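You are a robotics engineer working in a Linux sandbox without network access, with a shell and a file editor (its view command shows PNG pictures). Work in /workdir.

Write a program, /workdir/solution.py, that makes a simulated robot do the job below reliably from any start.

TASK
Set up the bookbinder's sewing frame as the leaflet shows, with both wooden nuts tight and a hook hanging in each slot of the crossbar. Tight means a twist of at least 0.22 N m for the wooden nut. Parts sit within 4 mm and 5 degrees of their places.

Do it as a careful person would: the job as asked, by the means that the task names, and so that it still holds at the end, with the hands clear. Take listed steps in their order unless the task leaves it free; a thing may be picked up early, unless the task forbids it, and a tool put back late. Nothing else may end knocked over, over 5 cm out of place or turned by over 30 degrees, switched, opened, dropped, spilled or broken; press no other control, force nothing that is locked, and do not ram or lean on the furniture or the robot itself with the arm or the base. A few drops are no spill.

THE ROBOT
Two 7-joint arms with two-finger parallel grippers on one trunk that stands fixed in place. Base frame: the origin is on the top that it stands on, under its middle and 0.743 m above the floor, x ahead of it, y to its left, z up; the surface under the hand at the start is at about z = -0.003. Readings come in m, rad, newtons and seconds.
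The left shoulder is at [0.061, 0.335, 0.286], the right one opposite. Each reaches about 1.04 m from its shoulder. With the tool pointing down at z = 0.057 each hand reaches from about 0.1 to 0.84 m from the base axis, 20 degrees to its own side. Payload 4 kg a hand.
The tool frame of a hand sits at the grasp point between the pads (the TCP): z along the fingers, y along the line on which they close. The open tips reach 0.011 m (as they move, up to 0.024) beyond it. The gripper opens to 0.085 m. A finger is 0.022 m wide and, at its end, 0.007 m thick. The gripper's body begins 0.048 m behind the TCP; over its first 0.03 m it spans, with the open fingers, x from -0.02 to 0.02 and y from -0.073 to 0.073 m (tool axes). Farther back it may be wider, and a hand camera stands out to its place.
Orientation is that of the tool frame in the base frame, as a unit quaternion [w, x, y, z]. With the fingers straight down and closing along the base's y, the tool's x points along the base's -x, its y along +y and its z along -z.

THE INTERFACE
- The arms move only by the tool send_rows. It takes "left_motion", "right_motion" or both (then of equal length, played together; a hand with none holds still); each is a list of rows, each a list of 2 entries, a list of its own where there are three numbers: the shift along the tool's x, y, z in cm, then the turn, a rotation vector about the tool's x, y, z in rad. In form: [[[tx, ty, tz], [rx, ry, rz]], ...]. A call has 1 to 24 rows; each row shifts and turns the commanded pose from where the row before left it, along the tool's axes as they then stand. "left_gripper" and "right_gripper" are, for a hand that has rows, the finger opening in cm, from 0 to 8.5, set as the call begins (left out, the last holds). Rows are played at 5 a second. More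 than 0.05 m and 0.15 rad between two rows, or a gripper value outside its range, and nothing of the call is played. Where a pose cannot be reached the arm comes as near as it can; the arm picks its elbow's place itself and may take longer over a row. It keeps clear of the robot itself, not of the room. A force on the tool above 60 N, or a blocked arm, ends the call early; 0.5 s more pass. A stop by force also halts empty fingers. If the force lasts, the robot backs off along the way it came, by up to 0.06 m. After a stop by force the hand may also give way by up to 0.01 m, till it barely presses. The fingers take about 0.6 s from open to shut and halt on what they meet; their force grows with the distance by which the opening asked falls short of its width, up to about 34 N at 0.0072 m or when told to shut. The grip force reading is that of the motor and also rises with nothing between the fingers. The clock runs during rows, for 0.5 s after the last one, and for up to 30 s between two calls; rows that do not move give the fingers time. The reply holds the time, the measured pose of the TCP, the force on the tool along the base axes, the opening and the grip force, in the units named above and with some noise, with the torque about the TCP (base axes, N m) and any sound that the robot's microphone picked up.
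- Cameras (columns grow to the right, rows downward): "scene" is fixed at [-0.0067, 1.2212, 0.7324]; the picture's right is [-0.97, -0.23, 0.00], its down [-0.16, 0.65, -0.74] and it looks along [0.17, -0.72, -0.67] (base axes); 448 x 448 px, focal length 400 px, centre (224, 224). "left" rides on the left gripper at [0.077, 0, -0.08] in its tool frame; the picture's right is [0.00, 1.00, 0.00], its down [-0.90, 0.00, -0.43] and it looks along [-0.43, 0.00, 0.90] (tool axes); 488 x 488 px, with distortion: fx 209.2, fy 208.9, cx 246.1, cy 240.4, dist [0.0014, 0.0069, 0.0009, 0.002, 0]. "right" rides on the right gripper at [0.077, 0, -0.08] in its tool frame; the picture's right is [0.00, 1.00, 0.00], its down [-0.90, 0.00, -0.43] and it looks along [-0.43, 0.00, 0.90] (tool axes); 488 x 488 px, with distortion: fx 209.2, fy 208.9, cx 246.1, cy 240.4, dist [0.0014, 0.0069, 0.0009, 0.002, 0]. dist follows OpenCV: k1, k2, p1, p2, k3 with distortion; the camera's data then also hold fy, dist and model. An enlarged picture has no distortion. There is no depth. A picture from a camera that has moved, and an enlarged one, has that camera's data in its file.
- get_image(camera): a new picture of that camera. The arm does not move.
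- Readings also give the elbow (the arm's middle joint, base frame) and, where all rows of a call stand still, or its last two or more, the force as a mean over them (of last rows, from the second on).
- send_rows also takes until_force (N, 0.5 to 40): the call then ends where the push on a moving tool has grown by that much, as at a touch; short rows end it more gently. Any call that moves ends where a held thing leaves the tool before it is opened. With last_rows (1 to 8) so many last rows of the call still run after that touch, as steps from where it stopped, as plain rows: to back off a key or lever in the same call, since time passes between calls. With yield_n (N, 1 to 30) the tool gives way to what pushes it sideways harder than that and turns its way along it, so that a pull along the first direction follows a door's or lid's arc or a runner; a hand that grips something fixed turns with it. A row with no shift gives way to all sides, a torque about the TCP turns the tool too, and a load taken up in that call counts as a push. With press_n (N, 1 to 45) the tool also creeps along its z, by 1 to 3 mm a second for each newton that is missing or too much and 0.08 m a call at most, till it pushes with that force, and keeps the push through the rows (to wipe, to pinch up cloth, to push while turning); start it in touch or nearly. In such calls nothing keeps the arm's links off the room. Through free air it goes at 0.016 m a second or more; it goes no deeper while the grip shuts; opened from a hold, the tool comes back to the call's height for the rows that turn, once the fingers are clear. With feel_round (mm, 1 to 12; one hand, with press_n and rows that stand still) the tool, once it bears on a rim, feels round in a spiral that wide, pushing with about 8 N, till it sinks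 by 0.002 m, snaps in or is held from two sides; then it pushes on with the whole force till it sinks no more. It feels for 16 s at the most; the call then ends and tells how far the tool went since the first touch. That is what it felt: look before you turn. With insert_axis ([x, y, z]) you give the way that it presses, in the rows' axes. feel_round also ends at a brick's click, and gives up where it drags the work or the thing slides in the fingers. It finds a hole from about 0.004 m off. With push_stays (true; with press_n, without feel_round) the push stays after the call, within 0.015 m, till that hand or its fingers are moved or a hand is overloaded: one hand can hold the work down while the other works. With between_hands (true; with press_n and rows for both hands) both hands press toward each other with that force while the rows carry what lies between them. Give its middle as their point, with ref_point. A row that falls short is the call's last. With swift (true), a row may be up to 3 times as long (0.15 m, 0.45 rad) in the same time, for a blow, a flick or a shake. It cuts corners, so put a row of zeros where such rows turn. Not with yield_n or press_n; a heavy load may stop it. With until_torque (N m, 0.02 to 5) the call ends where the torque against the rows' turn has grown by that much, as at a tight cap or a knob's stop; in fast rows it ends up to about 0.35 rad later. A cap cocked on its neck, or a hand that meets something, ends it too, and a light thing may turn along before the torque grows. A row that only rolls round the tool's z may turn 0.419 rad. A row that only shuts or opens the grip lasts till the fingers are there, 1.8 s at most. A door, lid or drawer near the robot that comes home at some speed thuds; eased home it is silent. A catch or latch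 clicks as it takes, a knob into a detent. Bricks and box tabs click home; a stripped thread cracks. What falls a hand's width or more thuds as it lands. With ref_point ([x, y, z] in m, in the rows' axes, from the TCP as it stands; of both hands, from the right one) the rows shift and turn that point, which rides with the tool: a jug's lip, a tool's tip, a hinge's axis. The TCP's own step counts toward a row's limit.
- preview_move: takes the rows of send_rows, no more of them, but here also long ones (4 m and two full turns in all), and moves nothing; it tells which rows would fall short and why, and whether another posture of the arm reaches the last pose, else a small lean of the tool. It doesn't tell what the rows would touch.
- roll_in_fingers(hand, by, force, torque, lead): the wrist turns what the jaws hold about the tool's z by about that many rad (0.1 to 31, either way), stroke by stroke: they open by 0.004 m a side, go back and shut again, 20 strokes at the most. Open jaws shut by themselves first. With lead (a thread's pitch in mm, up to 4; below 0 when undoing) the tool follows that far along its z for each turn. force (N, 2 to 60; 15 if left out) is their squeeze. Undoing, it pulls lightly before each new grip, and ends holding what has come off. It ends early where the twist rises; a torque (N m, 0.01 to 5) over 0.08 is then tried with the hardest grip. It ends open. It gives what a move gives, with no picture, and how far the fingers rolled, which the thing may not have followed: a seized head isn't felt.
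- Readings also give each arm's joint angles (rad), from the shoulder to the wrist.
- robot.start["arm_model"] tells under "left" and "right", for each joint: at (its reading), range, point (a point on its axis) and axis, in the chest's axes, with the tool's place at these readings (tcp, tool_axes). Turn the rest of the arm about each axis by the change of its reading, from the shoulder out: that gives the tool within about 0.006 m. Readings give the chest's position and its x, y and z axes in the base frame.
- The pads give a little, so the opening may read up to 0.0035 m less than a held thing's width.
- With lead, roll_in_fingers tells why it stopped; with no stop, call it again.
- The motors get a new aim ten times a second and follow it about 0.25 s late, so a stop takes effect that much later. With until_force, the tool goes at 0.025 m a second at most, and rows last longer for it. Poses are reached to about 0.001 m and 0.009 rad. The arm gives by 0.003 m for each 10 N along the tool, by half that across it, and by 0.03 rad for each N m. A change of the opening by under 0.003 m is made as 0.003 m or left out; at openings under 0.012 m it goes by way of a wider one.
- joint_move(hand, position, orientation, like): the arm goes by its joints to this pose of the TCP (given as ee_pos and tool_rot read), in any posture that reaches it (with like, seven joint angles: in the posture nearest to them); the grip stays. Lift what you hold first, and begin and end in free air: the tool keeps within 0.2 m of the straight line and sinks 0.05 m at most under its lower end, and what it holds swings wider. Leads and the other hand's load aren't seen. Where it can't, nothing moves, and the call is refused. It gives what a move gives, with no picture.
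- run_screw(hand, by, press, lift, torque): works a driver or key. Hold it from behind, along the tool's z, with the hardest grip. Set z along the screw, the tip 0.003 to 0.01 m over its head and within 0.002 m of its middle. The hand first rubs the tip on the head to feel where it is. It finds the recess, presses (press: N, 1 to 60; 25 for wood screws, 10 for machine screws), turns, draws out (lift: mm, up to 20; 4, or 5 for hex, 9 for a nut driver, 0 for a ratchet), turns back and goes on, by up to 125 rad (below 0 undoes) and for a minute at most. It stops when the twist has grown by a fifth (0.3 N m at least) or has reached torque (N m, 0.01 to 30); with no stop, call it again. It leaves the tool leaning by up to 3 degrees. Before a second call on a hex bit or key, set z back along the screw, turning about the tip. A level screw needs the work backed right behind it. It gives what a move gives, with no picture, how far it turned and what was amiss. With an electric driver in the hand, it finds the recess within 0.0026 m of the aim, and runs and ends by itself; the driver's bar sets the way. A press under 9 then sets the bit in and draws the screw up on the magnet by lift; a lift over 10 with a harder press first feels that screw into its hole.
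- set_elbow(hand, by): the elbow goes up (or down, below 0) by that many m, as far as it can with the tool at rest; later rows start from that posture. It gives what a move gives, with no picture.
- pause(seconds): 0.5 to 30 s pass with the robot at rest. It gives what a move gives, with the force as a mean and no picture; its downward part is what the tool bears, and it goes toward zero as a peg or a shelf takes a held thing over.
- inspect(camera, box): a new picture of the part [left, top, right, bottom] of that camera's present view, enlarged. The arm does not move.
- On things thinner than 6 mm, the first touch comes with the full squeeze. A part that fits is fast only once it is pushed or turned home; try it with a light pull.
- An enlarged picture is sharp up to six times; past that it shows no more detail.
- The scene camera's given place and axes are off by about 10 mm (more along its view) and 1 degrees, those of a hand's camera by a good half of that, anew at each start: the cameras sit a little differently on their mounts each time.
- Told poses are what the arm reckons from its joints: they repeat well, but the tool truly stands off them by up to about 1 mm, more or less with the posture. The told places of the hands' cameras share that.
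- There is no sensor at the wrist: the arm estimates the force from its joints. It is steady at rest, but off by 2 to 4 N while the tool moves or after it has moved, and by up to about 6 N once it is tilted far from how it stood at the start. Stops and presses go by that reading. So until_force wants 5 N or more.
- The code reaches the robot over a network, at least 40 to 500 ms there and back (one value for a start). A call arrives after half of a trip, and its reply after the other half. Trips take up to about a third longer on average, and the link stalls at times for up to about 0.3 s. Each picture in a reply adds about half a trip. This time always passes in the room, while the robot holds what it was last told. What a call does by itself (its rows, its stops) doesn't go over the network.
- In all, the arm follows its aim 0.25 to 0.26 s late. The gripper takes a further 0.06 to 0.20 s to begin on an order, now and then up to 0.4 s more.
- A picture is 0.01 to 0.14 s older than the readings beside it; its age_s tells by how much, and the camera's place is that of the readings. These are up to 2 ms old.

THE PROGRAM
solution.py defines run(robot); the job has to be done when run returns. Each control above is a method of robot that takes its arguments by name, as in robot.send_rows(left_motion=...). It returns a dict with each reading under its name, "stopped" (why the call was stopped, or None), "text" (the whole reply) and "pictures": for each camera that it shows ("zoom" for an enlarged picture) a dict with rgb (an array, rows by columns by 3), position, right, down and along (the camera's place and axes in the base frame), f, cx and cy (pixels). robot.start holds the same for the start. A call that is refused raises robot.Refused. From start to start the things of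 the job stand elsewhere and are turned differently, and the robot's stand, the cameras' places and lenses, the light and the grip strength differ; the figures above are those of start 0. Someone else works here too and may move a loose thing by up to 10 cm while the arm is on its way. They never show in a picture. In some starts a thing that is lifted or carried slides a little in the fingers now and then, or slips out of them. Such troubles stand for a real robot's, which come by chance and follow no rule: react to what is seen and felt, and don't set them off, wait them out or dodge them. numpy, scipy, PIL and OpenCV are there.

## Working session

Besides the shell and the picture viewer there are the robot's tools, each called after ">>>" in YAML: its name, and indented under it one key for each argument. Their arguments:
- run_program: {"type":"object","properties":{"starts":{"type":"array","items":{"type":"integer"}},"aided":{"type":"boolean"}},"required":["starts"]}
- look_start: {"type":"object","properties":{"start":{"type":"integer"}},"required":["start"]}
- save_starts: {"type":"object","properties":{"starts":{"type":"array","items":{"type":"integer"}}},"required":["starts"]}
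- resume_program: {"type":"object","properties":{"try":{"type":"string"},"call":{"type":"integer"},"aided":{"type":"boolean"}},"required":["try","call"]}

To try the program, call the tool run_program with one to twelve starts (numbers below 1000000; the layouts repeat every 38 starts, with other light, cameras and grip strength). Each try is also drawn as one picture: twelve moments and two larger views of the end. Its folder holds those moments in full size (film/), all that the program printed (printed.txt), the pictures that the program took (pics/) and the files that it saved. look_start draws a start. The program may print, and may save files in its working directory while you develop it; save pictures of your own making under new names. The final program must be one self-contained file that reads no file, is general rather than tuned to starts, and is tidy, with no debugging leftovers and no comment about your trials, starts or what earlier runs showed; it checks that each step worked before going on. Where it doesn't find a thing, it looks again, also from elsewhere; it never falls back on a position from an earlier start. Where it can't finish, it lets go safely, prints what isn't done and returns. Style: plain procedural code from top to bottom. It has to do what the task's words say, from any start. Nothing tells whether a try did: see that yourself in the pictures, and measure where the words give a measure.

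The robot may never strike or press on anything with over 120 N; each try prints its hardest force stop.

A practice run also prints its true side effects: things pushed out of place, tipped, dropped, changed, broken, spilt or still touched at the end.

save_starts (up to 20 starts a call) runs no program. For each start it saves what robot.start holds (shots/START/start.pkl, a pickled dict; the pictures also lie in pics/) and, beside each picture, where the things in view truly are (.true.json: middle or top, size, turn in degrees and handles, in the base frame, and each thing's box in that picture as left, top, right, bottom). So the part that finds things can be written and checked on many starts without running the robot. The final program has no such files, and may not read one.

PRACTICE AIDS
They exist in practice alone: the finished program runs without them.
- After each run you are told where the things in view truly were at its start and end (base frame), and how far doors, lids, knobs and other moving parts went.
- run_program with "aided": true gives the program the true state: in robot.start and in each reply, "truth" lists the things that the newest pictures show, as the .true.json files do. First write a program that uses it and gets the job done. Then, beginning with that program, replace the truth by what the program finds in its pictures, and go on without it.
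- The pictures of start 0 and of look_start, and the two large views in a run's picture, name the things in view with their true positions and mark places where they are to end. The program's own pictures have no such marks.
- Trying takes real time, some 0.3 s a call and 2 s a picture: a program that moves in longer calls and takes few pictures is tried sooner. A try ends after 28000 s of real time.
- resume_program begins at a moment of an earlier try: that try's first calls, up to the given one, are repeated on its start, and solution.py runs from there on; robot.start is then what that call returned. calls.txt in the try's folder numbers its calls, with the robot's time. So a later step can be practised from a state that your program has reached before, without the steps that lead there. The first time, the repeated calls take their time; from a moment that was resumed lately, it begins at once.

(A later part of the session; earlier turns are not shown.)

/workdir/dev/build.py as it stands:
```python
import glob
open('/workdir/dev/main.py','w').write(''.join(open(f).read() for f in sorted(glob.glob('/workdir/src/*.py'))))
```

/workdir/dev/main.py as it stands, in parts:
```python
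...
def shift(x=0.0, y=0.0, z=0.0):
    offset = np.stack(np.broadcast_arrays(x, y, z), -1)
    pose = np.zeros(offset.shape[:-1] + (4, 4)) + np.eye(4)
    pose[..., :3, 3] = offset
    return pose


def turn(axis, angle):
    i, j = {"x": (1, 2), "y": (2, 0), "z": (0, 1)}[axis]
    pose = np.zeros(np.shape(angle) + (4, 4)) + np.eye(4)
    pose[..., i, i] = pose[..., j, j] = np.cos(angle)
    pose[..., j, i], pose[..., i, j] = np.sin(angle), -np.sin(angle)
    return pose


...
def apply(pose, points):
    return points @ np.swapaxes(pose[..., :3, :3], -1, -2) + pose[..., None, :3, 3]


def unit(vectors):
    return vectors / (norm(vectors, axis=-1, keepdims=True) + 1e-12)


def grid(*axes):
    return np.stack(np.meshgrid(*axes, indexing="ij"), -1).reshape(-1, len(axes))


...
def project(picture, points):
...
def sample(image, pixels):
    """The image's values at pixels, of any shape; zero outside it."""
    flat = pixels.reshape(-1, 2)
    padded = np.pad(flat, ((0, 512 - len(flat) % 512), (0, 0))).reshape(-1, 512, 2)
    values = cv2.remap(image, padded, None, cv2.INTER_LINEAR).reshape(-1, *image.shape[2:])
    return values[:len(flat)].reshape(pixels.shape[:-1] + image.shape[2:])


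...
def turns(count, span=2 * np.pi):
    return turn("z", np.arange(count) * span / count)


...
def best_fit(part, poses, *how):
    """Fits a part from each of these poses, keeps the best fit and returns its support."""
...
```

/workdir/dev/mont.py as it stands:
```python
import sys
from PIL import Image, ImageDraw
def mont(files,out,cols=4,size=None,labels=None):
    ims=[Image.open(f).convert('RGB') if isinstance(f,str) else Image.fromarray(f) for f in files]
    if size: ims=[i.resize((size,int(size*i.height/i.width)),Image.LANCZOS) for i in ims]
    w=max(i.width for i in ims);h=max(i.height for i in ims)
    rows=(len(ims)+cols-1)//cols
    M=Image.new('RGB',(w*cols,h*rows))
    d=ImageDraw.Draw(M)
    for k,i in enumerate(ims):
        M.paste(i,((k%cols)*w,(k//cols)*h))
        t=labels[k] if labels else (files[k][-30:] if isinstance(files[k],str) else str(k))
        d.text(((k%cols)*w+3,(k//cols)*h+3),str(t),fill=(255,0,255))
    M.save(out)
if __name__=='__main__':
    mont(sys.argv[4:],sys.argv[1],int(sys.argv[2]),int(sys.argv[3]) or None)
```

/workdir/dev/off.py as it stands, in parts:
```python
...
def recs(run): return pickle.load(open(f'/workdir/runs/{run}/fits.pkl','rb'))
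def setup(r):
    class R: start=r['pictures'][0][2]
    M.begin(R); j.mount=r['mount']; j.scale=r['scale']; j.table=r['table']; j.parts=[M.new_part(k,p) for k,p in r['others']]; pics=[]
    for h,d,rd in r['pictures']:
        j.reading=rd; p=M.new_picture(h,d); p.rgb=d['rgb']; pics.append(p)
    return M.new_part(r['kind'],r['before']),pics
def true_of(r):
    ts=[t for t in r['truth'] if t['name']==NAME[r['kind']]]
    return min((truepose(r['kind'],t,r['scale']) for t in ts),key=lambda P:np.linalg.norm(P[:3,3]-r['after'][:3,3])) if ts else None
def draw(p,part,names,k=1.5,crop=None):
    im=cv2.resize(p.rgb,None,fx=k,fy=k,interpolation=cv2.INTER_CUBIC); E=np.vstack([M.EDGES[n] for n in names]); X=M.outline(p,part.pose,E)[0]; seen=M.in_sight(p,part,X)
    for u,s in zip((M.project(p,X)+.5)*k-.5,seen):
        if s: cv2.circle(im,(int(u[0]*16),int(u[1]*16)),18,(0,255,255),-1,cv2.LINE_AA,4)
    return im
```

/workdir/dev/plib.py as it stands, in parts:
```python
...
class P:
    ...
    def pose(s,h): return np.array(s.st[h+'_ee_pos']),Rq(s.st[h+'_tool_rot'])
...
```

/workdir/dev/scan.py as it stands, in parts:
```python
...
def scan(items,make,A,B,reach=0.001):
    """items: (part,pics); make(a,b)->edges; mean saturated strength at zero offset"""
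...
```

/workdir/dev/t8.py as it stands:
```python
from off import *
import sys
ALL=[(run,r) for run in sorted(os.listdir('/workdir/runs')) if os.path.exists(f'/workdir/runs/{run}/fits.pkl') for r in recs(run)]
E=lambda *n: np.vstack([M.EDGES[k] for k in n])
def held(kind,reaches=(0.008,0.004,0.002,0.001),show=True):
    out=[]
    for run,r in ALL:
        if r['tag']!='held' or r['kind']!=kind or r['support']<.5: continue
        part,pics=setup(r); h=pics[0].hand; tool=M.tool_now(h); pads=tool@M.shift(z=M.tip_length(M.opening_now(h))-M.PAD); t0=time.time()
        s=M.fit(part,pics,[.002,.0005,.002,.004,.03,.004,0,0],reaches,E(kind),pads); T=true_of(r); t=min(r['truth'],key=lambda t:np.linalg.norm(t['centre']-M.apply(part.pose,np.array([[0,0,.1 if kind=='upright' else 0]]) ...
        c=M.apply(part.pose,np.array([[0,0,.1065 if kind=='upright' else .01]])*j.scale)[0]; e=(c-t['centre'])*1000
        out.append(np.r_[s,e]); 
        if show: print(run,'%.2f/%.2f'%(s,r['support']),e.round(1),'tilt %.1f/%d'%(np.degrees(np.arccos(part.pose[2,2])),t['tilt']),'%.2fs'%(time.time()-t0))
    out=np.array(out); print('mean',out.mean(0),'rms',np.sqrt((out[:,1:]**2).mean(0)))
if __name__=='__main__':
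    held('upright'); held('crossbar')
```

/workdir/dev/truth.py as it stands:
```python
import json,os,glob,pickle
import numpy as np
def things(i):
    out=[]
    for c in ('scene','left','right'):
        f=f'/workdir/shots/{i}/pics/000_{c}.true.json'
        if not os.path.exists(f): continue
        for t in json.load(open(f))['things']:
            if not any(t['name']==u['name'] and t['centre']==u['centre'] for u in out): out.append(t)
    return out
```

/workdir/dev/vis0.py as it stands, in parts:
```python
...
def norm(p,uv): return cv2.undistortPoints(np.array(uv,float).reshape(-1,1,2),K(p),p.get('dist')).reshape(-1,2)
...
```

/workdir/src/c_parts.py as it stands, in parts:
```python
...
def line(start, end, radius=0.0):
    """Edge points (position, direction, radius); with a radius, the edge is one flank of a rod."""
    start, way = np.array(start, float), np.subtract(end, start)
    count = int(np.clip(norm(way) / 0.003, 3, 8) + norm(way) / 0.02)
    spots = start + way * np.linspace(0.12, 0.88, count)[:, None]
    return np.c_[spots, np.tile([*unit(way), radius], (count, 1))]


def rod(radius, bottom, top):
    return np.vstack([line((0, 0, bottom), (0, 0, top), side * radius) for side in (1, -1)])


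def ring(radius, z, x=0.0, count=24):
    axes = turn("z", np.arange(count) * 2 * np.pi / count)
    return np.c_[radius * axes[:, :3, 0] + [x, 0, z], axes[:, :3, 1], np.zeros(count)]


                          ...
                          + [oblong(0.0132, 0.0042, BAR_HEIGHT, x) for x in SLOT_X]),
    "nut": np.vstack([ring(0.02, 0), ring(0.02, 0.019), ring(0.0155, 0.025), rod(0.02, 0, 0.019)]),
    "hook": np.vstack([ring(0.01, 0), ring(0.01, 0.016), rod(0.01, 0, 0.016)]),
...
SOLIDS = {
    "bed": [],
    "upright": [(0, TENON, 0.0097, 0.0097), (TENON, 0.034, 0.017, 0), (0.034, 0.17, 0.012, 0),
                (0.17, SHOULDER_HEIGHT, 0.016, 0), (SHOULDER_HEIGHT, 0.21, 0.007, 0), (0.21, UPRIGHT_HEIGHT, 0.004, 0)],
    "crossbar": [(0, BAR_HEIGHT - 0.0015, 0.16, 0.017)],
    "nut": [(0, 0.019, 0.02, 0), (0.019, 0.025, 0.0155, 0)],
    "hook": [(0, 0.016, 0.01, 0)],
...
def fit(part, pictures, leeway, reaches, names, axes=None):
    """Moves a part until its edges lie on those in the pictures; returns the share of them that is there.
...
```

```bash
cd /workdir; sed -n 11,36p runs/017_start0/log.txt | cut -c1-170; grep -v "send_\|> lower" runs/017_start23/log.txt | tail -n +11 | cut -c1-170
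```

```text
 115.3 > pick_up upright upright
 152.8 rest upright sup 0.88 moved [-0.1 -0.2 -0.4] at [ 70. 580. 101.] err [-0.5  0.4 -0.9] yaw -0.0 tilt 0.0/0
 154.7    send_ l {'left_gripper': 2.9842832002888215} p [0.0749, 0.5828, 0.2697] F [-1.3, -0.5, -1.7] M [0.17, 0.01, -0.1] w 0.0296  
 158.3    send_ l {'until_force': 7} p [0.0749, 0.5827, 0.1999] F [-2.0, 0.2, -1.3] M [-0.12, -0.12, -0.12] w 0.0296  
 159.4    send_ l {'left_gripper': 0} p [0.0749, 0.5828, 0.2] F [-2.1, 0.2, -1.2] M [-0.1, -0.11, -0.11] w 0.0133  
 162.0 < pick_up left tilt -26
 162.0 > put_down left upright
 174.6 held upright sup 0.84 moved [0.1 0.3 0. ] at [464. 300. 186.] err [ 0.6  0.7 -0.6] yaw -2.1 tilt 0.2/0
 174.6 base bed sup 0.93 moved [-0.3 -0.7  0. ] at [342. 371.  14.] err [ 0.6 -0.6  0.2] yaw -0.1 tilt 0.0/0
 174.6 > lower left  
 180.9    send_ l {'until_force': 6} p [0.462, 0.2918, 0.2313] F [-0.6, 0.0, -0.7] M [0.22, -0.31, 0.06] w 0.0133 stopped in row 5 (left hand): force; the commanded pose 
 180.9 < lower short 22.1
 184.1 held upright sup 0.89 moved [-0.4 -0.4  0.2] at [462. 297. 186.] err [ 0.3  0.3 -0.2] yaw -2.0 tilt 0.6/1
 184.1 base bed sup 0.90 moved [0.2 0.1 0. ] at [342. 371.  14.] err [ 0.7 -0.5  0.2] yaw 0.0 tilt 0.0/0
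 184.1 > lower left  
 190.3    send_ l {'until_force': 6} p [0.462, 0.2937, 0.2314] F [-2.8, 1.5, -0.5] M [0.14, -0.52, 0.0] w 0.0133 stopped in row 5 (left hand): force; the commanded pose n
 190.3 < lower short 22.3
 193.3 held upright sup 0.85 moved [ 0.5  0.2 -0.1] at [464. 299. 186.] err [ 0.4  0.8 -0.3] yaw -1.5 tilt 0.1/0
 193.3 base bed sup 0.94 moved [ 0.3 -0.1  0. ] at [342. 371.  14.] err [ 1.  -0.6  0.2] yaw -0.1 tilt 0.0/0
 193.3 > lower left  
 199.4    send_ l {'until_force': 6} p [0.4625, 0.2919, 0.2313] F [-1.6, 0.4, 0.9] M [0.26, -0.28, -0.01] w 0.0133 stopped in row 5 (left hand): force; the commanded pose
 199.4 < lower short 22.1
 202.6 held upright sup 0.88 moved [-0.5 -0.   0.2] at [463. 298. 186.] err [0.4 0.7 0.1] yaw -2.4 tilt 0.1/0
 202.6 base bed sup 0.93 moved [-0.3 -0.   0. ] at [342. 371.  14.] err [ 0.7 -0.7  0.2] yaw -0.1 tilt 0.0/0
 202.6 > lower left  
 208.6    send_ l {'until_force': 6} p [0.4622, 0.2925, 0.2312] F [-1.3, 1.1, 2.1] M [-0.06, -0.33, -0.02] w 0.0133 stopped in row 4 (left hand): force; the commanded pos
 111.2 > pick_up upright upright
 148.6 rest upright sup 0.86 moved [ 0.4  0.1 -0.8] at [480. 541.  95.] err [-0.1  0.4 -0.2] yaw 1.1 tilt 0.0/0
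 158.5 < pick_up left tilt -26
 158.5 > put_down left upright
 162.6 held upright sup 0.80 moved [-0.4  1.1 -0.6] at [436. 450. 178.] err [-0.6  0.7 -0.3] yaw 1.9 tilt 0.2/0
 162.6 base bed sup 0.92 moved [0.2 0.2 0. ] at [444. 312.  11.] err [-0.1  0.2  0.6] yaw -0.4 tilt 0.0/0
 169.6 < lower short 20.9
 173.0 held upright sup 0.86 moved [-0.4 -0.5  0. ] at [437. 449. 179.] err [ 0.2 -0.2 -0.1] yaw 1.9 tilt 0.4/0
 173.0 base bed sup 0.86 moved [-0.3 -0.3  0. ] at [444. 312.  11.] err [-0.3 -0.2  0.6] yaw -0.2 tilt 0.0/0
 179.8 < lower short 20.8
 183.2 held upright sup 0.82 moved [ 0.6  0.6 -0.1] at [438. 448. 178.] err [-0.2  0.2 -0.7] yaw 2.0 tilt 0.3/0
 183.2 base bed sup 0.85 moved [0.5 0.4 0. ] at [444. 312.  11.] err [0.2 0.3 0.6] yaw -0.3 tilt 0.0/0
 190.3 < lower short 20.7
 193.8 held upright sup 0.86 moved [-0.2 -0.8  0.2] at [437. 449. 178.] err [ 0.1 -0.2 -0.6] yaw 1.8 tilt 0.5/0
 193.8 base bed sup 0.90 moved [-0.  -0.6  0. ] at [444. 312.  11.] err [ 0.1 -0.3  0.6] yaw -0.3 tilt 0.0/0
 200.7 < lower short 20.7
 203.0 !! put_down the upright does not go in
 205.3 > put_down left upright
 209.0 held upright sup 0.88 moved [-0.6  0.7  0.3] at [437. 450. 179.] err [-0.1  0.5 -0.5] yaw 1.6 tilt 0.1/0
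 209.0 base bed sup 0.88 moved [-0.1  0.5  0. ] at [444. 312.  11.] err [0.  0.2 0.6] yaw -0.3 tilt 0.0/0
 215.9 < lower short 21.2
 219.3 held upright sup 0.88 moved [-0.2  0.2 -0.5] at [438. 449. 178.] err [-0.3  0.7 -1.2] yaw 1.8 tilt 0.1/0
 219.3 base bed sup 0.88 moved [-0.1 -0.2  0. ] at [444. 312.  11.] err [-0.1  0.   0.6] yaw -0.3 tilt 0.0/0
 226.2 < lower short 20.6
 229.6 held upright sup 0.88 moved [0.1 0.  0.4] at [437. 448. 178.] err [-0.   0.3 -0.5] yaw 1.9 tilt 0.1/0
 229.6 base bed sup 0.90 moved [ 0.2 -0.2  0. ] at [444. 312.  11.] err [ 0.1 -0.1  0.6] yaw -0.4 tilt 0.0/0
 236.5 < lower short 21.0
 239.9 held upright sup 0.87 moved [-0.1  0.4 -0.3] at [438. 448. 178.] err [-0.1  0.4 -0.8] yaw -1.2 tilt 0.1/0
 239.9 base bed sup 0.83 moved [-0.4  0.2  0. ] at [444. 312.  11.] err [-0.2 -0.1  0.6] yaw -0.0 tilt 0.0/0
 247.9 < lower short -1.8
 253.4 rest upright sup 0.93 moved [ 0.6  1.  -2. ] at [437. 450. 102.] err [-0.8  0.8 -1.3] yaw -0.0 tilt 0.0/0
 253.4 > pick_up upright upright
 258.8 rest upright sup 0.88 moved [ 0.5  0.7 -0.6] at [591. 524.  94.] err [ 0.2  0.5 -0.7] yaw 3.0 tilt 0.0/0
 268.6 < pick_up left tilt -26
 268.6 > put_down left upright
 283.6 held upright sup 0.81 moved [-0.4 -0.3 -0.2] at [537. 211. 178.] err [-0.1 -0.7 -1. ] yaw 0.3 tilt 0.1/0
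 283.6 base bed sup 0.94 moved [0.9 0.2 0. ] at [445. 312.  11.] err [0.6 0.3 0.6] yaw -0.3 tilt 0.0/0
 291.6 < lower short -1.8
 296.8 rest upright sup 0.80 moved [ 0.4  0.1 -1.8] at [538. 211. 102.] err [-0.2 -0.6 -1.1] yaw 0.7 tilt 0.0/0
 296.8 > pick_up crossbar crossbar
 304.0 rest crossbar sup 0.69 moved [ 0.2  0.4 -0.2] at [654. 369.   3.] err [-0.6 -0.1  0.3] yaw 0.3 tilt 0.0/0
 313.5 < pick_up left tilt -0
 313.5 > put_down left crossbar
 329.4 held crossbar sup 0.68 moved [-0.2  0.8 -0.6] at [414. 300. 264.] err [-0.4  1.1 -0.6] yaw -0.0 tilt 0.5/0
 329.4 base bed sup 0.81 moved [ 0.1 -0.1  0. ] at [445. 312.  11.] err [0.7 0.  0.6] yaw -0.2 tilt 0.0/0
 338.9 < lower short -2.2
 343.9 rest crossbar sup 0.59 moved [ 0.3  0.9 -3.8] at [488. 331. 177.] err [-0.9  1.  -2.3] yaw -0.2 tilt 0.0/0
 343.9 > pick_up nut nut
 350.9 rest nut sup 0.55 moved [ 1.6 -0.1  0. ] at [622. 619.   5.] err [ 1.  -0.8 -1. ] yaw -0.0 tilt 0.0/0
 361.0 < pick_up left tilt -0
 361.0 > put_down left nut
 364.0    joint l {} p [0.5216, 0.507, 0.2396] F [0.3, -0.8, 2.7] M [0.05, -0.06, 0.13] w 0.0 stopped (left hand): the held thing left the tool; the commanded pose is now
 364.0 !! put_down the left arm was stopped: stopped (left hand): the held thing left the tool; the commanded pose is now the measured one
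 367.8 > survey  
 398.7 stock scale 0.9547 table -5.6 bed at [445. 312.  11.] err [0.7 0.  0.6] yaw -0.2 tilt 0.0/0
 398.7   found nut at [430. 523.   8.] err [ 0.2 -0.5  2.1] yaw 0.0 tilt 0.0/180
 398.7 > pick_up nut nut
 409.4 rest nut sup 0.57 moved [1.3 0.2 0. ] at [727. 392.   4.] err [ 0.2 -0.1 -2.2] yaw 0.0 tilt 0.0/0
 419.0 < pick_up left tilt -0
 419.0 > put_down left nut
 430.1 held nut sup 0.71 moved [ 1.2 -3.  -3.2] at [439. 446. 260.] err [ 1.3 -3.8 -6. ] yaw -0.2 tilt 4.5/0
 430.1 base crossbar sup 0.71 moved [ 1.  -3.7  0. ] at [489. 327. 177.] err [ 0.2 -2.7 -2.3] yaw -0.2 tilt 0.0/0
 436.8 < lower short 7.3
 441.9 rest nut sup 0.66 moved [-0.7  0.3 -1.9] at [439. 446. 204.] err [ 0.5 -2.6 -6.4] yaw -0.2 tilt 0.0/0
 441.9 > tighten nut
 441.9 > plan_turning nut
 441.9 < plan_turning left tilt -0 n 16
 447.8 rest nut sup 0.65 moved [1.1 2.1 0.4] at [440. 448. 204.] err [ 1.7 -0.5 -6. ] yaw -0.2 tilt 0.0/0
 719.5 rest nut sup 0.68 moved [-2.3  0.6 -6.2] at [437. 449. 198.] err [-0.7  0.1 -3.2] yaw -0.2 tilt 0.0/0
 719.5 > pick_up nut nut
 728.7 rest nut sup 0.61 moved [ 1.  -2.4 -0.1] at [431. 521.   8.] err [ 1.3 -2.9  2. ] yaw -0.0 tilt 0.0/180
 738.7 < pick_up left tilt -17
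 738.7 > put_down left nut
 751.5 held nut sup 0.53 moved [-0.6  1.3  1.7] at [539. 210. 264.] err [-2.2  3.9  3.3] yaw -0.1 tilt 0.1/180
 751.5 base crossbar sup 0.86 moved [-2.   5.8  0. ] at [487. 333. 177.] err [-0.9  3.  -2.3] yaw -0.0 tilt 0.0/0
 757.6 < lower short 20.5
 760.7 held nut sup 0.62 moved [-0.4  1.3 -3.9] at [536. 217. 259.] err [-2.1  6.8 -1. ] yaw 0.0 tilt 4.5/179
 760.7 base crossbar sup 0.81 moved [ 0.7 -1.6  0. ] at [488. 331. 177.] err [-0.2  1.4 -2.3] yaw -0.0 tilt 0.0/0
 766.7 < lower short 16.8
 770.1 held nut sup 0.60 moved [-0.2  0.7 -0.2] at [538. 213. 263.] err [-3.1  7.3 -0.8] yaw -0.2 tilt 0.4/175
 770.1 base crossbar sup 0.81 moved [-0.7  1.7  0. ] at [487. 333. 177.] err [-0.9  3.1 -2.3] yaw -0.0 tilt 0.0/0
 776.1 < lower short 16.8
 779.5 held nut sup 0.60 moved [ 0.1 -0.8  3.2] at [538. 212. 266.] err [-2.3  4.8  2.1] yaw 0.2 tilt 8.0/175
 779.5 base crossbar sup 0.73 moved [ 0.  -1.2  0. ] at [487. 332. 177.] err [-0.9  1.9 -2.3] yaw 0.3 tilt 0.0/0
 785.5 < lower short 19.2
 787.8 !! put_down the nut does not go in
 787.8 end; real 835 s, cpu 136 s
```

```bash
cd /workdir/dev; cat > v.py <<'E'
"""v.py run tag:kind:index[:pic,pic] ... : overlays of recorded fits"""
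from off import *
R=recs(sys.argv[1]); ims=[]
for a in sys.argv[2:]:
    a=a.split(':'); r=[r for r in R if r['tag']==a[0] and r['kind']==a[1]][int(a[2])]; part,pics=setup(r); part.pose=r['after']
    names=[part.kind]+{'upright':['tenon'],'hook':['wire']}.get(part.kind,[])
    ims+=[draw(pics[int(k)],part,names,1) for k in (a[3].split(',') if len(a)>3 else range(len(pics)))]
mont(ims,'/tmp/a.png',min(4,len(ims)))
E
python v.py 017_start0 held:upright:0:1,2 held:upright:1:2 rest:upright:0:2
```

```text
(no output)
```

View /tmp/a.png

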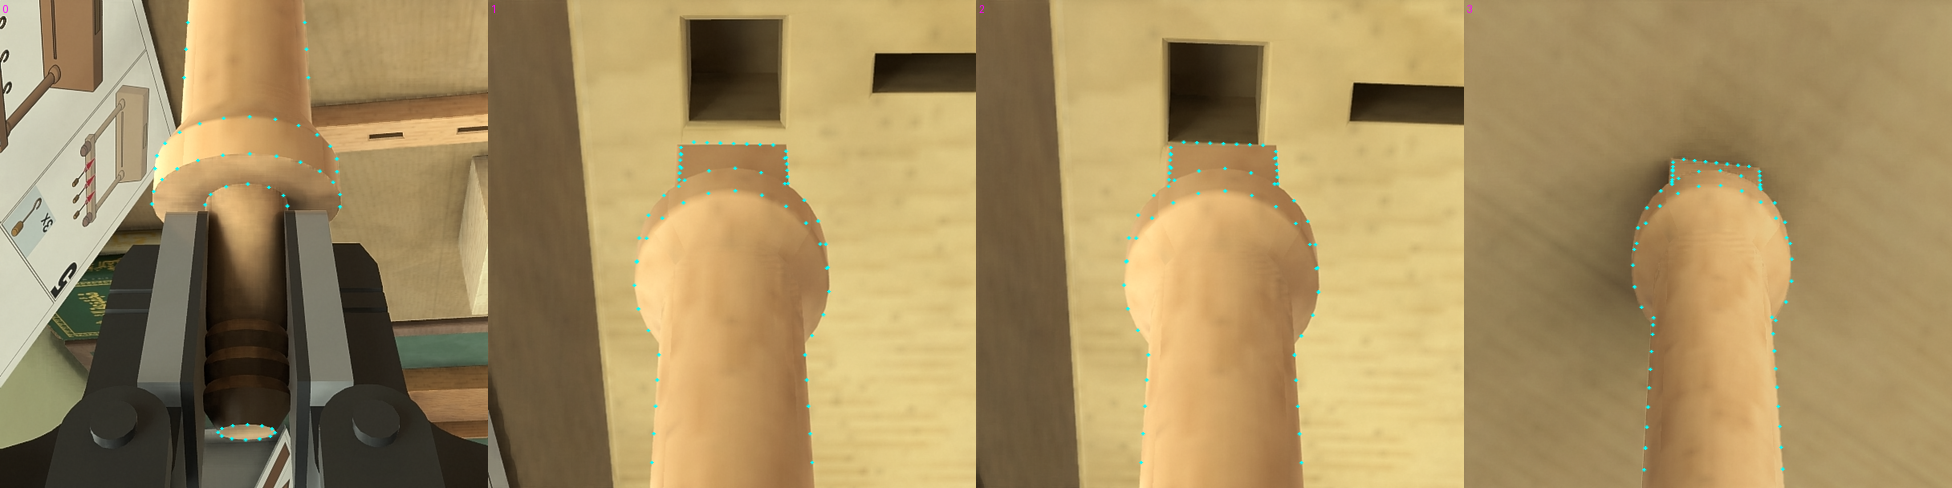

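```bash
cd /workdir/dev; python v.py 017_start23 rest:nut:0:1 held:nut:0:0,1 rest:nut:2:1 rest:nut:4:1 rest:nut:5:1 held:nut:1:1 rest:crossbar:1:1; awk '$1>445 && $1<720' ../runs/017_start23/log.txt | grep -v "gripper" | cut -c1-190 | sed -n '1,4p;19,40p'; python - <<'E'
from off import *
for r in recs('017_start23'):
    if r['kind']=='nut': print(r['scale'],[t for t in r['truth'] if t['name'] in('wooden nut','crossbar','tape hook')][:3]); break
E
```

```text
 447.8 rest nut sup 0.65 moved [1.1 2.1 0.4] at [440. 448. 204.] err [ 1.7 -0.5 -6. ] yaw -0.2 tilt 0.0/0
 453.2    send_ l {'until_force': 7} p [0.44, 0.4485, 0.2108] F [-0.8, 1.1, -0.3] M [-0.4, -0.06, 0.33] w 0.0543  
 458.5    send_ l {'until_torque': 0.35} p [0.4398, 0.4486, 0.2118] F [-1.9, -2.2, -0.6] M [0.14, 0.3, 0.12] w 0.038  
 469.4    send_ l {'until_torque': 0.35} p [0.44, 0.4486, 0.2118] F [-0.5, -1.1, -1.1] M [0.06, 0.38, 0.15] w 0.038  
 634.4    send_ l {'until_torque': 0.35} p [0.4395, 0.4487, 0.2176] F [-1.5, 0.7, -0.1] M [-0.17, -0.28, 0.12] w 0.0376  
 644.3    send_ l {'until_torque': 0.35} p [0.4398, 0.4484, 0.2181] F [-2.3, 0.3, -0.4] M [-0.1, -0.07, 0.24] w 0.038  
 654.8    send_ l {'until_torque': 0.35} p [0.4395, 0.4483, 0.2183] F [-1.1, -0.4, -0.3] M [-0.04, -0.12, 0.24] w 0.038  
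 665.4    send_ l {'until_torque': 0.35} p [0.4397, 0.4482, 0.2189] F [-0.9, 0.4, -1.0] M [-0.24, -0.28, 0.22] w 0.038 stopped in row 12 (left hand): the torque grew by the amount asked; the
 676.2    send_ l {'until_torque': 0.35} p [0.4394, 0.4487, 0.2116] F [-1.2, 0.5, -0.4] M [-0.44, 0.05, 0.13] w 0.038  
 687.2    send_ l {'until_torque': 0.35} p [0.4395, 0.449, 0.2121] F [-2.4, 0.4, -1.3] M [-0.23, 0.14, -0.11] w 0.038  
 698.9    send_ l {'until_torque': 0.35} p [0.4395, 0.4489, 0.2125] F [-1.8, 0.4, 0.7] M [-0.08, 0.17, 0.11] w 0.0376  
 708.0    send_ l {'until_torque': 0.35} p [0.4394, 0.4477, 0.2135] F [0.1, -0.3, -0.5] M [-0.07, -0.18, 0.1] w 0.0369 stopped in row 8 (left hand): the torque grew by the amount asked; the 
 714.4    send_ l {'until_torque': 0.35} p [0.4392, 0.449, 0.2122] F [-0.2, -0.3, -1.0] M [-0.1, -0.12, 0.08] w 0.0372 stopped in row 4 (left hand): the torque grew by the amount asked; the 
 719.5 rest nut sup 0.68 moved [-2.3  0.6 -6.2] at [437. 449. 198.] err [-0.7  0.1 -3.2] yaw -0.2 tilt 0.0/0
 719.5 > pick_up nut nut
0.9547483101637475 [{'name': 'crossbar', 'centre': [0.489, 0.33, 0.179], 'size': [0.306, 0.032, 0.019], 'yaw': 113.0, 'tilt': 0, 'foot_top_z': [0.17, 0.189]}, {'name': 'tape hook', 'centre': [0.237, 0.169, 0.048], 'size': [0.019, 0.018, 0.066], 'yaw': -136.0, 'tilt': 0, 'foot_top_z': [0.015, 0.081]}, {'name': 'tape hook', 'centre': [0.199, 0.133, 0.048], 'size': [0.019, 0.018, 0.066], 'yaw': -136.0, 'tilt': 0, 'foot_top_z': [0.015, 0.081]}]
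```

View /tmp/a.png

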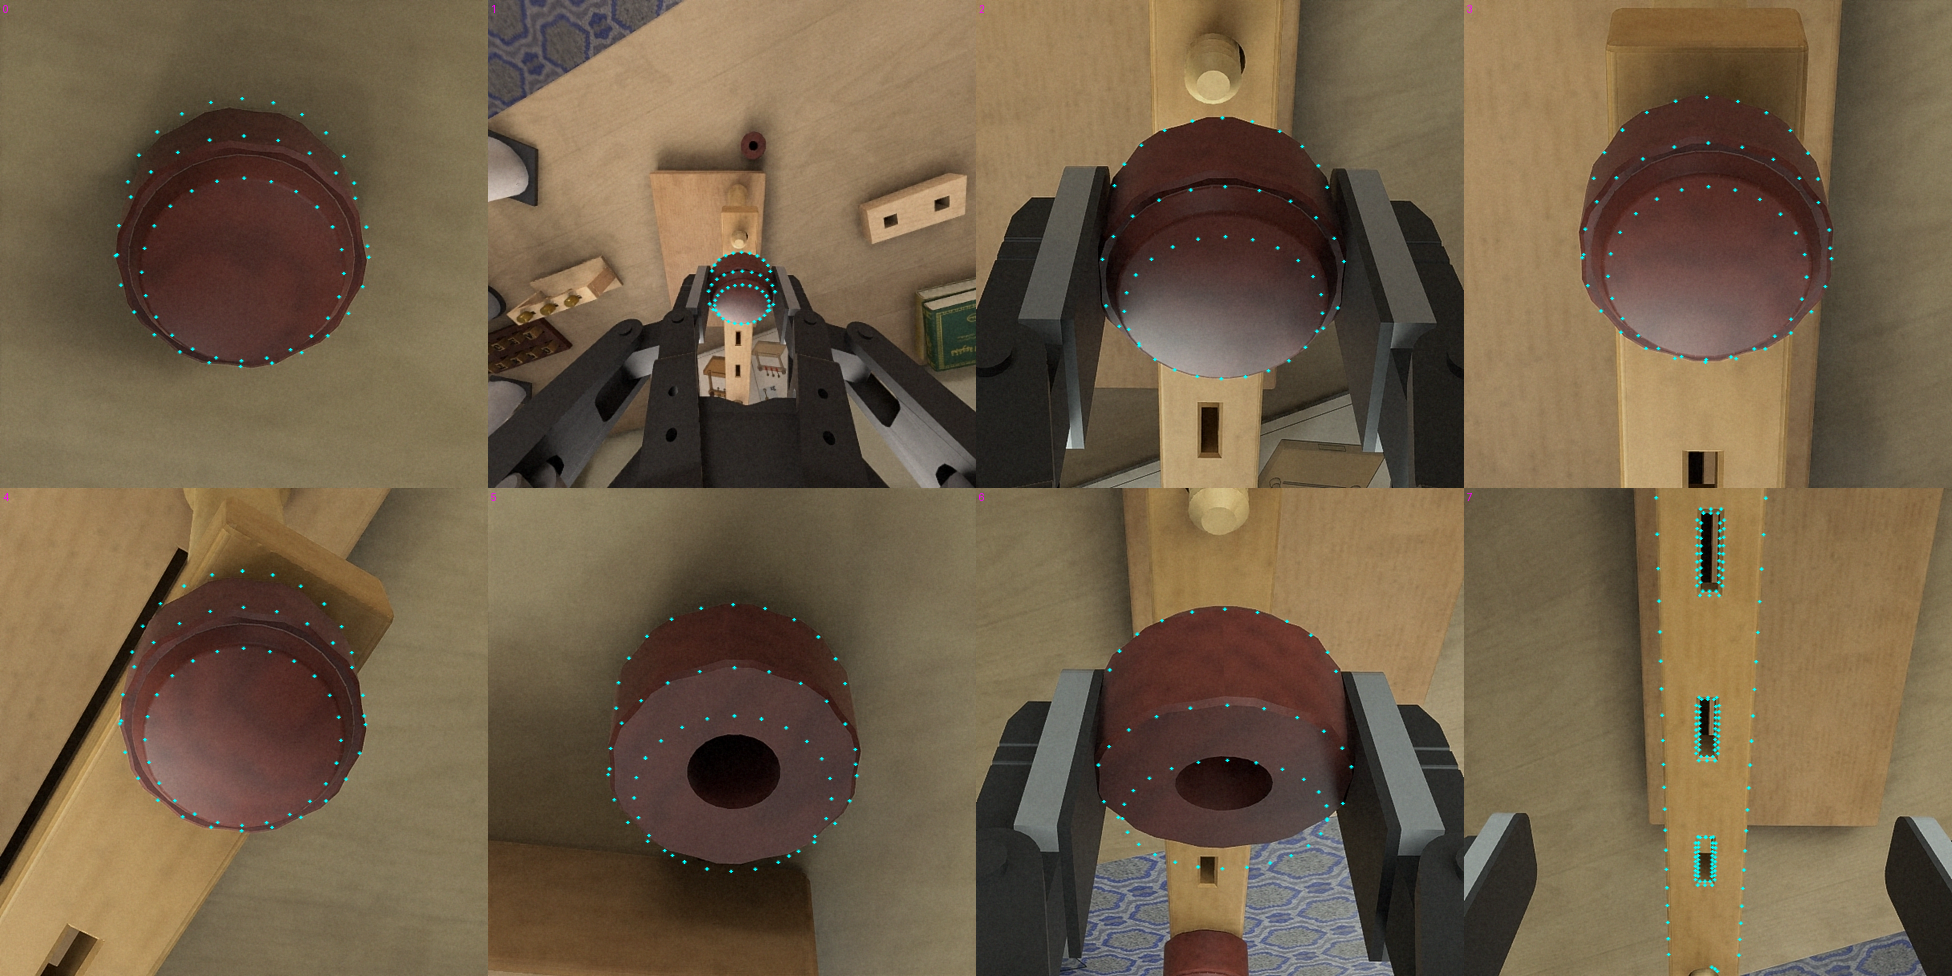

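```bash
cd /workdir/dev; cat > t9.py <<'E'
from scan import *
R=[r for r in recs('017_start23') if r['kind']=='nut']
rs=np.arange(.005,.0225,.00025); zs=np.arange(-.003,.030,.00025); ang=np.arange(72)*np.pi/36
def rz(p,P):
    g=cv2.GaussianBlur(p.log,(0,0),1.0); gx=cv2.Sobel(g,cv2.CV_32F,1,0)/4; gy=cv2.Sobel(g,cv2.CV_32F,0,1)/4
    X=np.stack(np.broadcast_arrays(rs[None,:,None]*np.cos(ang),rs[None,:,None]*np.sin(ang),zs[:,None,None]),-1)*j.scale
    u=M.project(p,M.apply(P,X.reshape(-1,3)).reshape(X.shape)); t=M.unit(np.roll(u,1,2)-np.roll(u,-1,2))
    d=M.sample(gx,u)*t[...,1:]-M.sample(gy,u)*t[...,:1]; s=(d**2).sum(-1); return (s/(s+.015)).mean(-1)
ims=[]
for k in (0,1,2,4,5,6,7):
    r=R[k]; part,pics=setup(r); t=min((t for t in r['truth'] if t['name']=='wooden nut'),key=lambda t:np.linalg.norm(t['centre']-r['after'][:3,3]))
    P=M.shift(*t['centre'])@M.turn('x',np.radians(t['tilt']))@M.shift(z=-.0125*j.scale)
    best=max(((rz(pics[1],M.shift(x,y)@P)**4).sum(),x,y) for x,y in M.grid(*[np.arange(-3,4)*.0004]*2))
    S=rz(pics[1],M.shift(*best[1:])@P); pk=np.argwhere((S==cv2.dilate(S,np.ones((5,5))))&(S>.3))
    print(r['tag'],t['size'],t['tilt'],t['foot_top_z'],np.round(best[1:],4),[(round(rs[b]*1000,2),round(zs[a]*1000,2),round(float(S[a,b]),2)) for a,b in sorted(pk,key=lambda q:-S[q[0],q[1]])[:6]])
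    ims.append(cv2.resize(cv2.applyColorMap(np.uint8(np.clip(S[::-1]*350,0,255)),cv2.COLORMAP_TURBO)[...,::-1],None,fx=3,fy=3))
mont(ims,'/tmp/a.png',7)
E
time python t9.py
```

```text
rest [0.038, 0.038, 0.024] 0 [-0.006, 0.018] [-0.0012  0.0004] [(18.25, 14.25, 0.74), (20.25, 12.75, 0.69), (19.5, 14.5, 0.65), (18.5, 15.75, 0.61), (16.5, 19.75, 0.61), (16.0, 18.25, 0.61)]
rest [0.038, 0.038, 0.024] 0 [-0.006, 0.018] [-0.0004  0.0008] [(18.25, 16.0, 0.81), (20.0, 14.75, 0.71), (16.0, 20.25, 0.66), (16.25, 21.0, 0.64), (18.25, 17.5, 0.62), (19.25, 16.25, 0.56)]
held [0.038, 0.038, 0.024] 0 [0.254, 0.278] [-0.0004 -0.0004] [(15.5, 21.75, 0.8), (18.25, 19.0, 0.65), (19.0, 18.0, 0.65), (18.0, 17.5, 0.64), (19.75, 0.75, 0.57), (19.25, -0.5, 0.55)]
rest [0.038, 0.038, 0.024] 0 [0.198, 0.222] [0. 0.] [(19.75, 15.75, 0.64), (18.0, 17.0, 0.64), (19.25, 16.75, 0.63), (16.0, 22.0, 0.63), (15.75, 21.0, 0.61), (18.5, 18.25, 0.61)]
rest [0.038, 0.038, 0.024] 0 [0.189, 0.213] [-0.0012  0.0004] [(15.5, 23.0, 0.69), (17.75, 19.25, 0.68), (19.5, 17.5, 0.63), (18.0, 20.25, 0.58), (15.75, 24.25, 0.58), (19.0, 19.0, 0.57)]
rest [0.038, 0.038, 0.024] 180 [-0.006, 0.018] [ 0.0004 -0.0012] [(7.25, 1.75, 0.99), (19.25, 1.75, 0.74), (20.0, 2.75, 0.62), (5.0, 5.75, 0.55), (5.25, -1.25, 0.54), (20.0, 19.0, 0.43)]
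held [0.038, 0.038, 0.024] 180 [0.249, 0.274] [-0.0008  0.0008] [(7.25, 0.25, 0.97), (20.0, 1.0, 0.7), (19.25, 0.25, 0.67), (19.75, 18.5, 0.49), (20.5, 17.0, 0.47), (17.25, -0.75, 0.42)]
real	0m28.359s
user	0m50.908s
sys	0m4.297s
```

View /tmp/a.png

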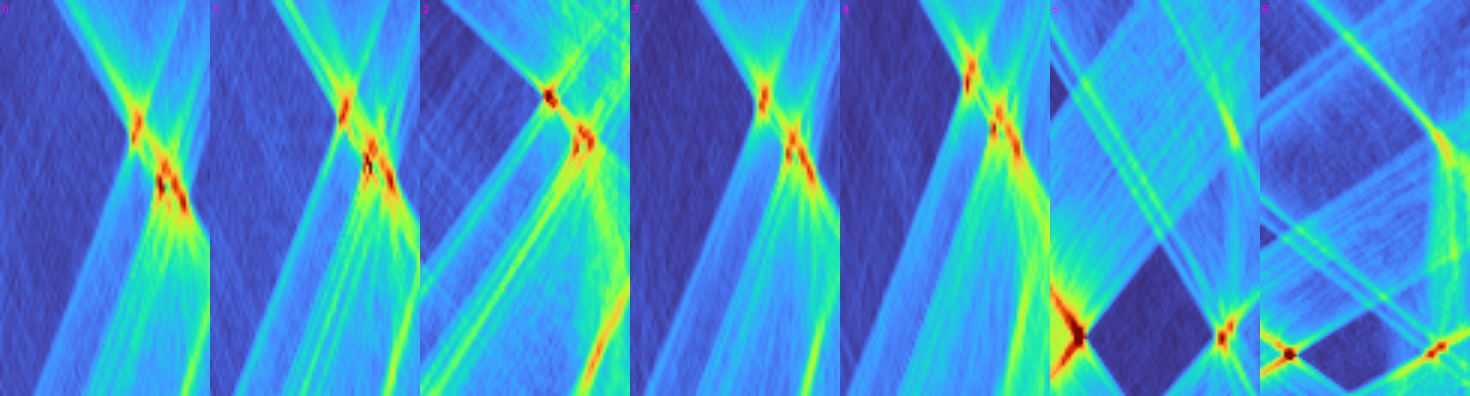

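```bash
cd /workdir; python - <<'E'
s=open('src/c_parts.py').read()
s=s.replace('''    "nut": np.vstack([ring(0.02, 0), ring(0.02, 0.019), ring(0.0155, 0.025), rod(0.02, 0, 0.019)]),''','''    "nut": np.vstack([ring(0.0072, 0), ring(0.0198, 0.0008), rod(0.0198, 0, 0.018), ring(0.0198, 0.0172),
                      ring(0.018, 0.0185), ring(0.0156, 0.0222)]),''')
s=s.replace('''"nut": [(0, 0.019, 0.02, 0), (0.019, 0.025, 0.0155, 0)],''','''"nut": [(0, 0.0175, 0.0198, 0), (0.0175, 0.0222, 0.0156, 0)],''')
open('src/c_parts.py','w').write(s)
E
cd dev; cat > t9.py <<'E'
from scan import *
it=[]
for run,r in ALL:
    if r['kind']!='crossbar' or r['support']<.55 or (r['tag']=='held' and run<'017'): continue
    part,pics=setup(r); T=true_of(r); part.pose=T.copy()
    bed=[t for t in r['truth'] if t['name']==NAME['bed']]
    if r['tag']!='held': part.pose[2,3]=j.table+(.185*j.scale if T[2,3]>.1 else 0)
    s=M.fit(part,pics,[.002,.002,.0002,0,0,.02,0,0],(.003,.002,.001),['crossbar']); print(r['tag'],'%.2f'%s,((part.pose-T)[:3,3]*1000).round(1),end='; ')
    it.append((part,pics,j.parts,j.scale))
print(); d=np.arange(-3,4)*.0004
two=lambda f:np.vstack([f(1),f(-1)])
scan(it,lambda z,y:two(lambda s:M.line((-.16,s*y,z),(.16,s*y,z))),.0185+d*1.5,.017+d)
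scan(it,lambda z,y:np.vstack([two(lambda s:M.line((x-.012,s*y,z),(x+.012,s*y,z))) for x in M.SLOT_X]),np.array([.0188,.02]),.0036+d*.75)
scan(it,lambda z,y:np.vstack([two(lambda s:M.line((x+s*y,-.003,z),(x+s*y,.003,z))) for x in M.SLOT_X]),.0194+d*.75,.0126+d*.75)
scan(it,lambda z,r:np.vstack([M.ring(r,z,x) for x in M.POST_X]),.02+d[2:5]*2,.0078+d)
M.SOLIDS['crossbar']=[]
scan(it,lambda z,x:two(lambda s:M.line((s*x,-.016,z),(s*x,.016,z))),np.arange(.012,.0211,.001),np.arange(.153,.1621,.001))
E
time python t9.py
```

```text
rest 0.72 [-0.1  0.5  0.1]; rest 0.69 [-0.7  0.1  0.5]; rest 0.68 [-0.7 -0.2  0.5]; rest 0.69 [-0.7  0.   0.8]; held 0.64 [-0.1  0.5 -0. ]; rest 0.55 [-0.1 -0.6  1.4]; base 0.73 [-0.6 -1.1  1.4]; base 0.74 [0.6 0.1 1.5]; base 0.66 [ 0.3 -0.5  1.5]; base 0.72 [ 0.5 -0.1  1.5]; base 0.76 [0.7 0.2 1.4]; 
       15.8  16.2  16.6  17.0  17.4  17.8  18.2
 16.7  0.00  0.00  0.00  0.58  0.36  0.14  0.08
 17.3  0.00  0.00  0.00  0.58  0.29  0.12  0.07
 17.9  0.00  0.00  0.00  0.60  0.23  0.11  0.07
 18.5  0.22  0.36  0.44  0.58  0.20  0.09  0.07
 19.1  0.25  0.36  0.49  0.52  0.17  0.09  0.07
 19.7  0.29  0.36  0.54  0.43  0.15  0.08  0.08
 20.3  0.33  0.37  0.58  0.36  0.14  0.08  0.08
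        2.7   3.0   3.3   3.6   3.9   4.2   4.5
 18.8  0.62  0.66  0.22  0.13  0.10  0.29  0.15
 20.0  0.63  0.61  0.21  0.13  0.12  0.34  0.11
       11.7  12.0  12.3  12.6  12.9  13.2  13.5
 18.5  0.30  0.34  0.30  0.22  0.25  0.21  0.12
 18.8  0.27  0.33  0.28  0.26  0.24  0.20  0.13
 19.1  0.24  0.26  0.26  0.28  0.25  0.19  0.16
 19.4  0.17  0.20  0.25  0.26  0.24  0.20  0.18
 19.7  0.14  0.17  0.24  0.22  0.22  0.21  0.17
 20.0  0.13  0.15  0.22  0.19  0.21  0.21  0.13
 20.3  0.12  0.14  0.18  0.21  0.22  0.15  0.12
        6.6   7.0   7.4   7.8   8.2   8.6   9.0
 19.2  0.33  0.43  0.59  0.54  0.20  0.09  0.06
 20.0  0.31  0.48  0.60  0.50  0.26  0.12  0.07
 20.8  0.24  0.35  0.37  0.36  0.28  0.20  0.16
      153.0 154.0 155.0 156.0 157.0 158.0 159.0 160.0 161.0 162.0
 12.0  0.08  0.08  0.22  0.20  0.17  0.13  0.03  0.05  0.06  0.10
 13.0  0.05  0.05  0.09  0.10  0.25  0.09  0.04  0.06  0.06  0.08
 14.0  0.04  0.04  0.05  0.26  0.10  0.20  0.06  0.03  0.05  0.06
 15.0  0.04  0.03  0.04  0.07  0.15  0.33  0.13  0.04  0.09  0.07
 16.0  0.05  0.03  0.04  0.04  0.15  0.06  0.20  0.03  0.10  0.12
 17.0  0.04  0.05  0.04  0.04  0.05  0.27  0.33  0.15  0.16  0.21
 18.0  0.05  0.05  0.04  0.03  0.04  0.11  0.13  0.39  0.20  0.13
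 19.0  0.05  0.04  0.04  0.04  0.07  0.14  0.48  0.40  0.17  0.06
 20.0  0.04  0.04  0.06  0.10  0.17  0.22  0.17  0.16  0.28  0.06
 21.0  0.06  0.07  0.14  0.21  0.19  0.08  0.07  0.24  0.11  0.14
real	0m10.565s
user	0m11.276s
sys	0m0.360s
```

```bash
cd /workdir/dev; cat > t9.py <<'E'
from t8 import *
res={}
cnt={}
for run,r in ALL:
    if r['kind']!='upright' or r['support']<.79: continue
    cnt[run,r['tag']]=cnt.get((run,r['tag']),0)+1
    if cnt[run,r['tag']]>4: continue
    part,pics=setup(r); T=true_of(r); P=r['after']@M.turn('z',np.random.uniform(0,1.5))
    for name,lee,reaches in [('a',[0,0,0,0,0,0,.15,0],(.002,.001)),('b',[.0005,.0005,0,0,0,0,.15,0],(.002,.001)),('c',[.0005,.0005,0,0,0,0,.15,0],(.003,.002,.001)),('d',[0,0,0,0,0,0,.15,0],(.004,.004,.003)),('e',[.0005,.0005,0,0,0,0,.15,0],(.003,.002,.002))]:
        s=M.best_fit(part,P@M.turns(6,np.pi/2),pics,lee,reaches,['tenon']); D=np.linalg.inv(T)@part.pose
        d=(np.linalg.inv(pics[0].tool)@part.pose-np.linalg.inv(pics[0].tool)@P)[:3,3]*1000
        res.setdefault((r['tag'],name),[]).append(((np.degrees(np.arctan2(D[1,0],D[0,0]))+45)%90-45,s,*d))
for k,v in sorted(res.items()): v=np.array(v); print(k,'sup %.2f'%v[:,1].mean(),v[:,2:].mean(0).round(2),' '.join('%.1f'%x for x in v[:,0]))
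E
time python t9.py
```

```text
('held', 'a') sup 0.80 [0. 0. 0.] -0.6 -0.2 -0.4 -0.5 2.3 0.4 0.4 0.3 0.8 1.2 0.4 0.8 -1.0 -0.8 2.3 0.2 -2.0 -2.0 -1.4 -2.2 -1.7 1.5 -2.5 1.8 0.6 -1.2 -1.1 -1.6
('held', 'b') sup 0.84 [ 0.18 -0.03 -0.08] 0.1 0.3 0.3 0.2 -0.6 -0.4 0.3 -0.7 -0.2 0.4 -0.4 0.0 -0.1 0.2 -0.3 -0.5 -0.2 -2.1 0.5 -0.3 -0.5 -0.8 1.8 1.5 -0.6 -1.2 -0.8 -0.6
('held', 'c') sup 0.82 [ 0.17 -0.04 -0.08] 0.2 0.4 0.4 0.3 -0.3 -0.5 0.2 -0.7 -0.1 0.5 -0.4 0.0 0.2 0.1 -0.5 -0.5 -0.1 -2.3 0.4 -0.3 -0.7 -0.4 1.4 1.7 -0.5 -1.0 -0.9 -1.1
('held', 'd') sup 0.81 [0. 0. 0.] -1.4 0.4 0.4 0.4 1.5 0.1 0.5 0.1 0.5 1.0 0.3 0.5 -0.4 0.1 0.0 0.2 -1.6 -1.7 -1.0 -1.3 0.3 -0.0 -0.6 0.5 0.4 -0.8 -1.1 -1.6
('held', 'e') sup 0.85 [ 0.19 -0.04 -0.09] -0.1 0.6 1.0 0.4 -0.2 -0.4 0.5 -0.4 -0.9 0.4 -0.4 -0.1 0.2 0.2 -0.9 -0.4 0.1 -2.1 0.1 -5.3 -1.0 0.3 2.0 1.1 -0.6 -1.0 -0.5 -0.8
('rest', 'a') sup 0.69 [0. 0. 0.] -0.5 0.8 1.2 0.9 -27.4 3.8 4.1 -0.5 -0.7 -29.5 1.6 2.7 1.8 -28.1 -0.1 5.1 6.3 0.1 1.3 -29.2 -0.5 -39.2 4.3 -44.2 -7.1
('rest', 'b') sup 0.71 [-0.32 -0.06  0.15] -0.0 7.3 -0.0 0.1 6.4 0.7 9.5 0.5 0.0 8.1 -0.7 -29.9 0.1 -3.9 -1.1 13.7 8.7 0.2 -0.1 -30.1 -1.0 -7.1 0.3 31.5 -2.4
('rest', 'c') sup 0.70 [-0.35 -0.01  0.17] -0.2 6.6 -0.2 -0.1 -19.7 0.5 10.0 0.5 0.1 4.0 -0.4 1.8 -0.3 0.2 0.1 7.5 12.5 0.1 -0.2 -30.0 29.5 -38.1 0.4 31.3 -2.2
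('rest', 'd') sup 0.75 [0. 0. 0.] 0.5 7.9 1.1 -0.1 2.1 3.5 9.1 -5.0 1.4 -31.0 1.0 2.8 0.7 -27.5 -1.0 6.2 7.9 1.6 0.6 -31.0 -26.0 -8.1 13.2 44.2 -6.7
('rest', 'e') sup 0.79 [-0.43 -0.02  0.21] 0.4 4.8 1.3 0.8 4.9 -39.9 10.6 -13.9 0.7 2.4 -0.8 2.5 0.8 -5.2 9.2 6.6 9.9 1.0 -0.2 -26.7 -35.8 13.4 8.6 30.2 -5.2
real	0m32.066s
user	0m31.913s
sys	0m0.403s
```

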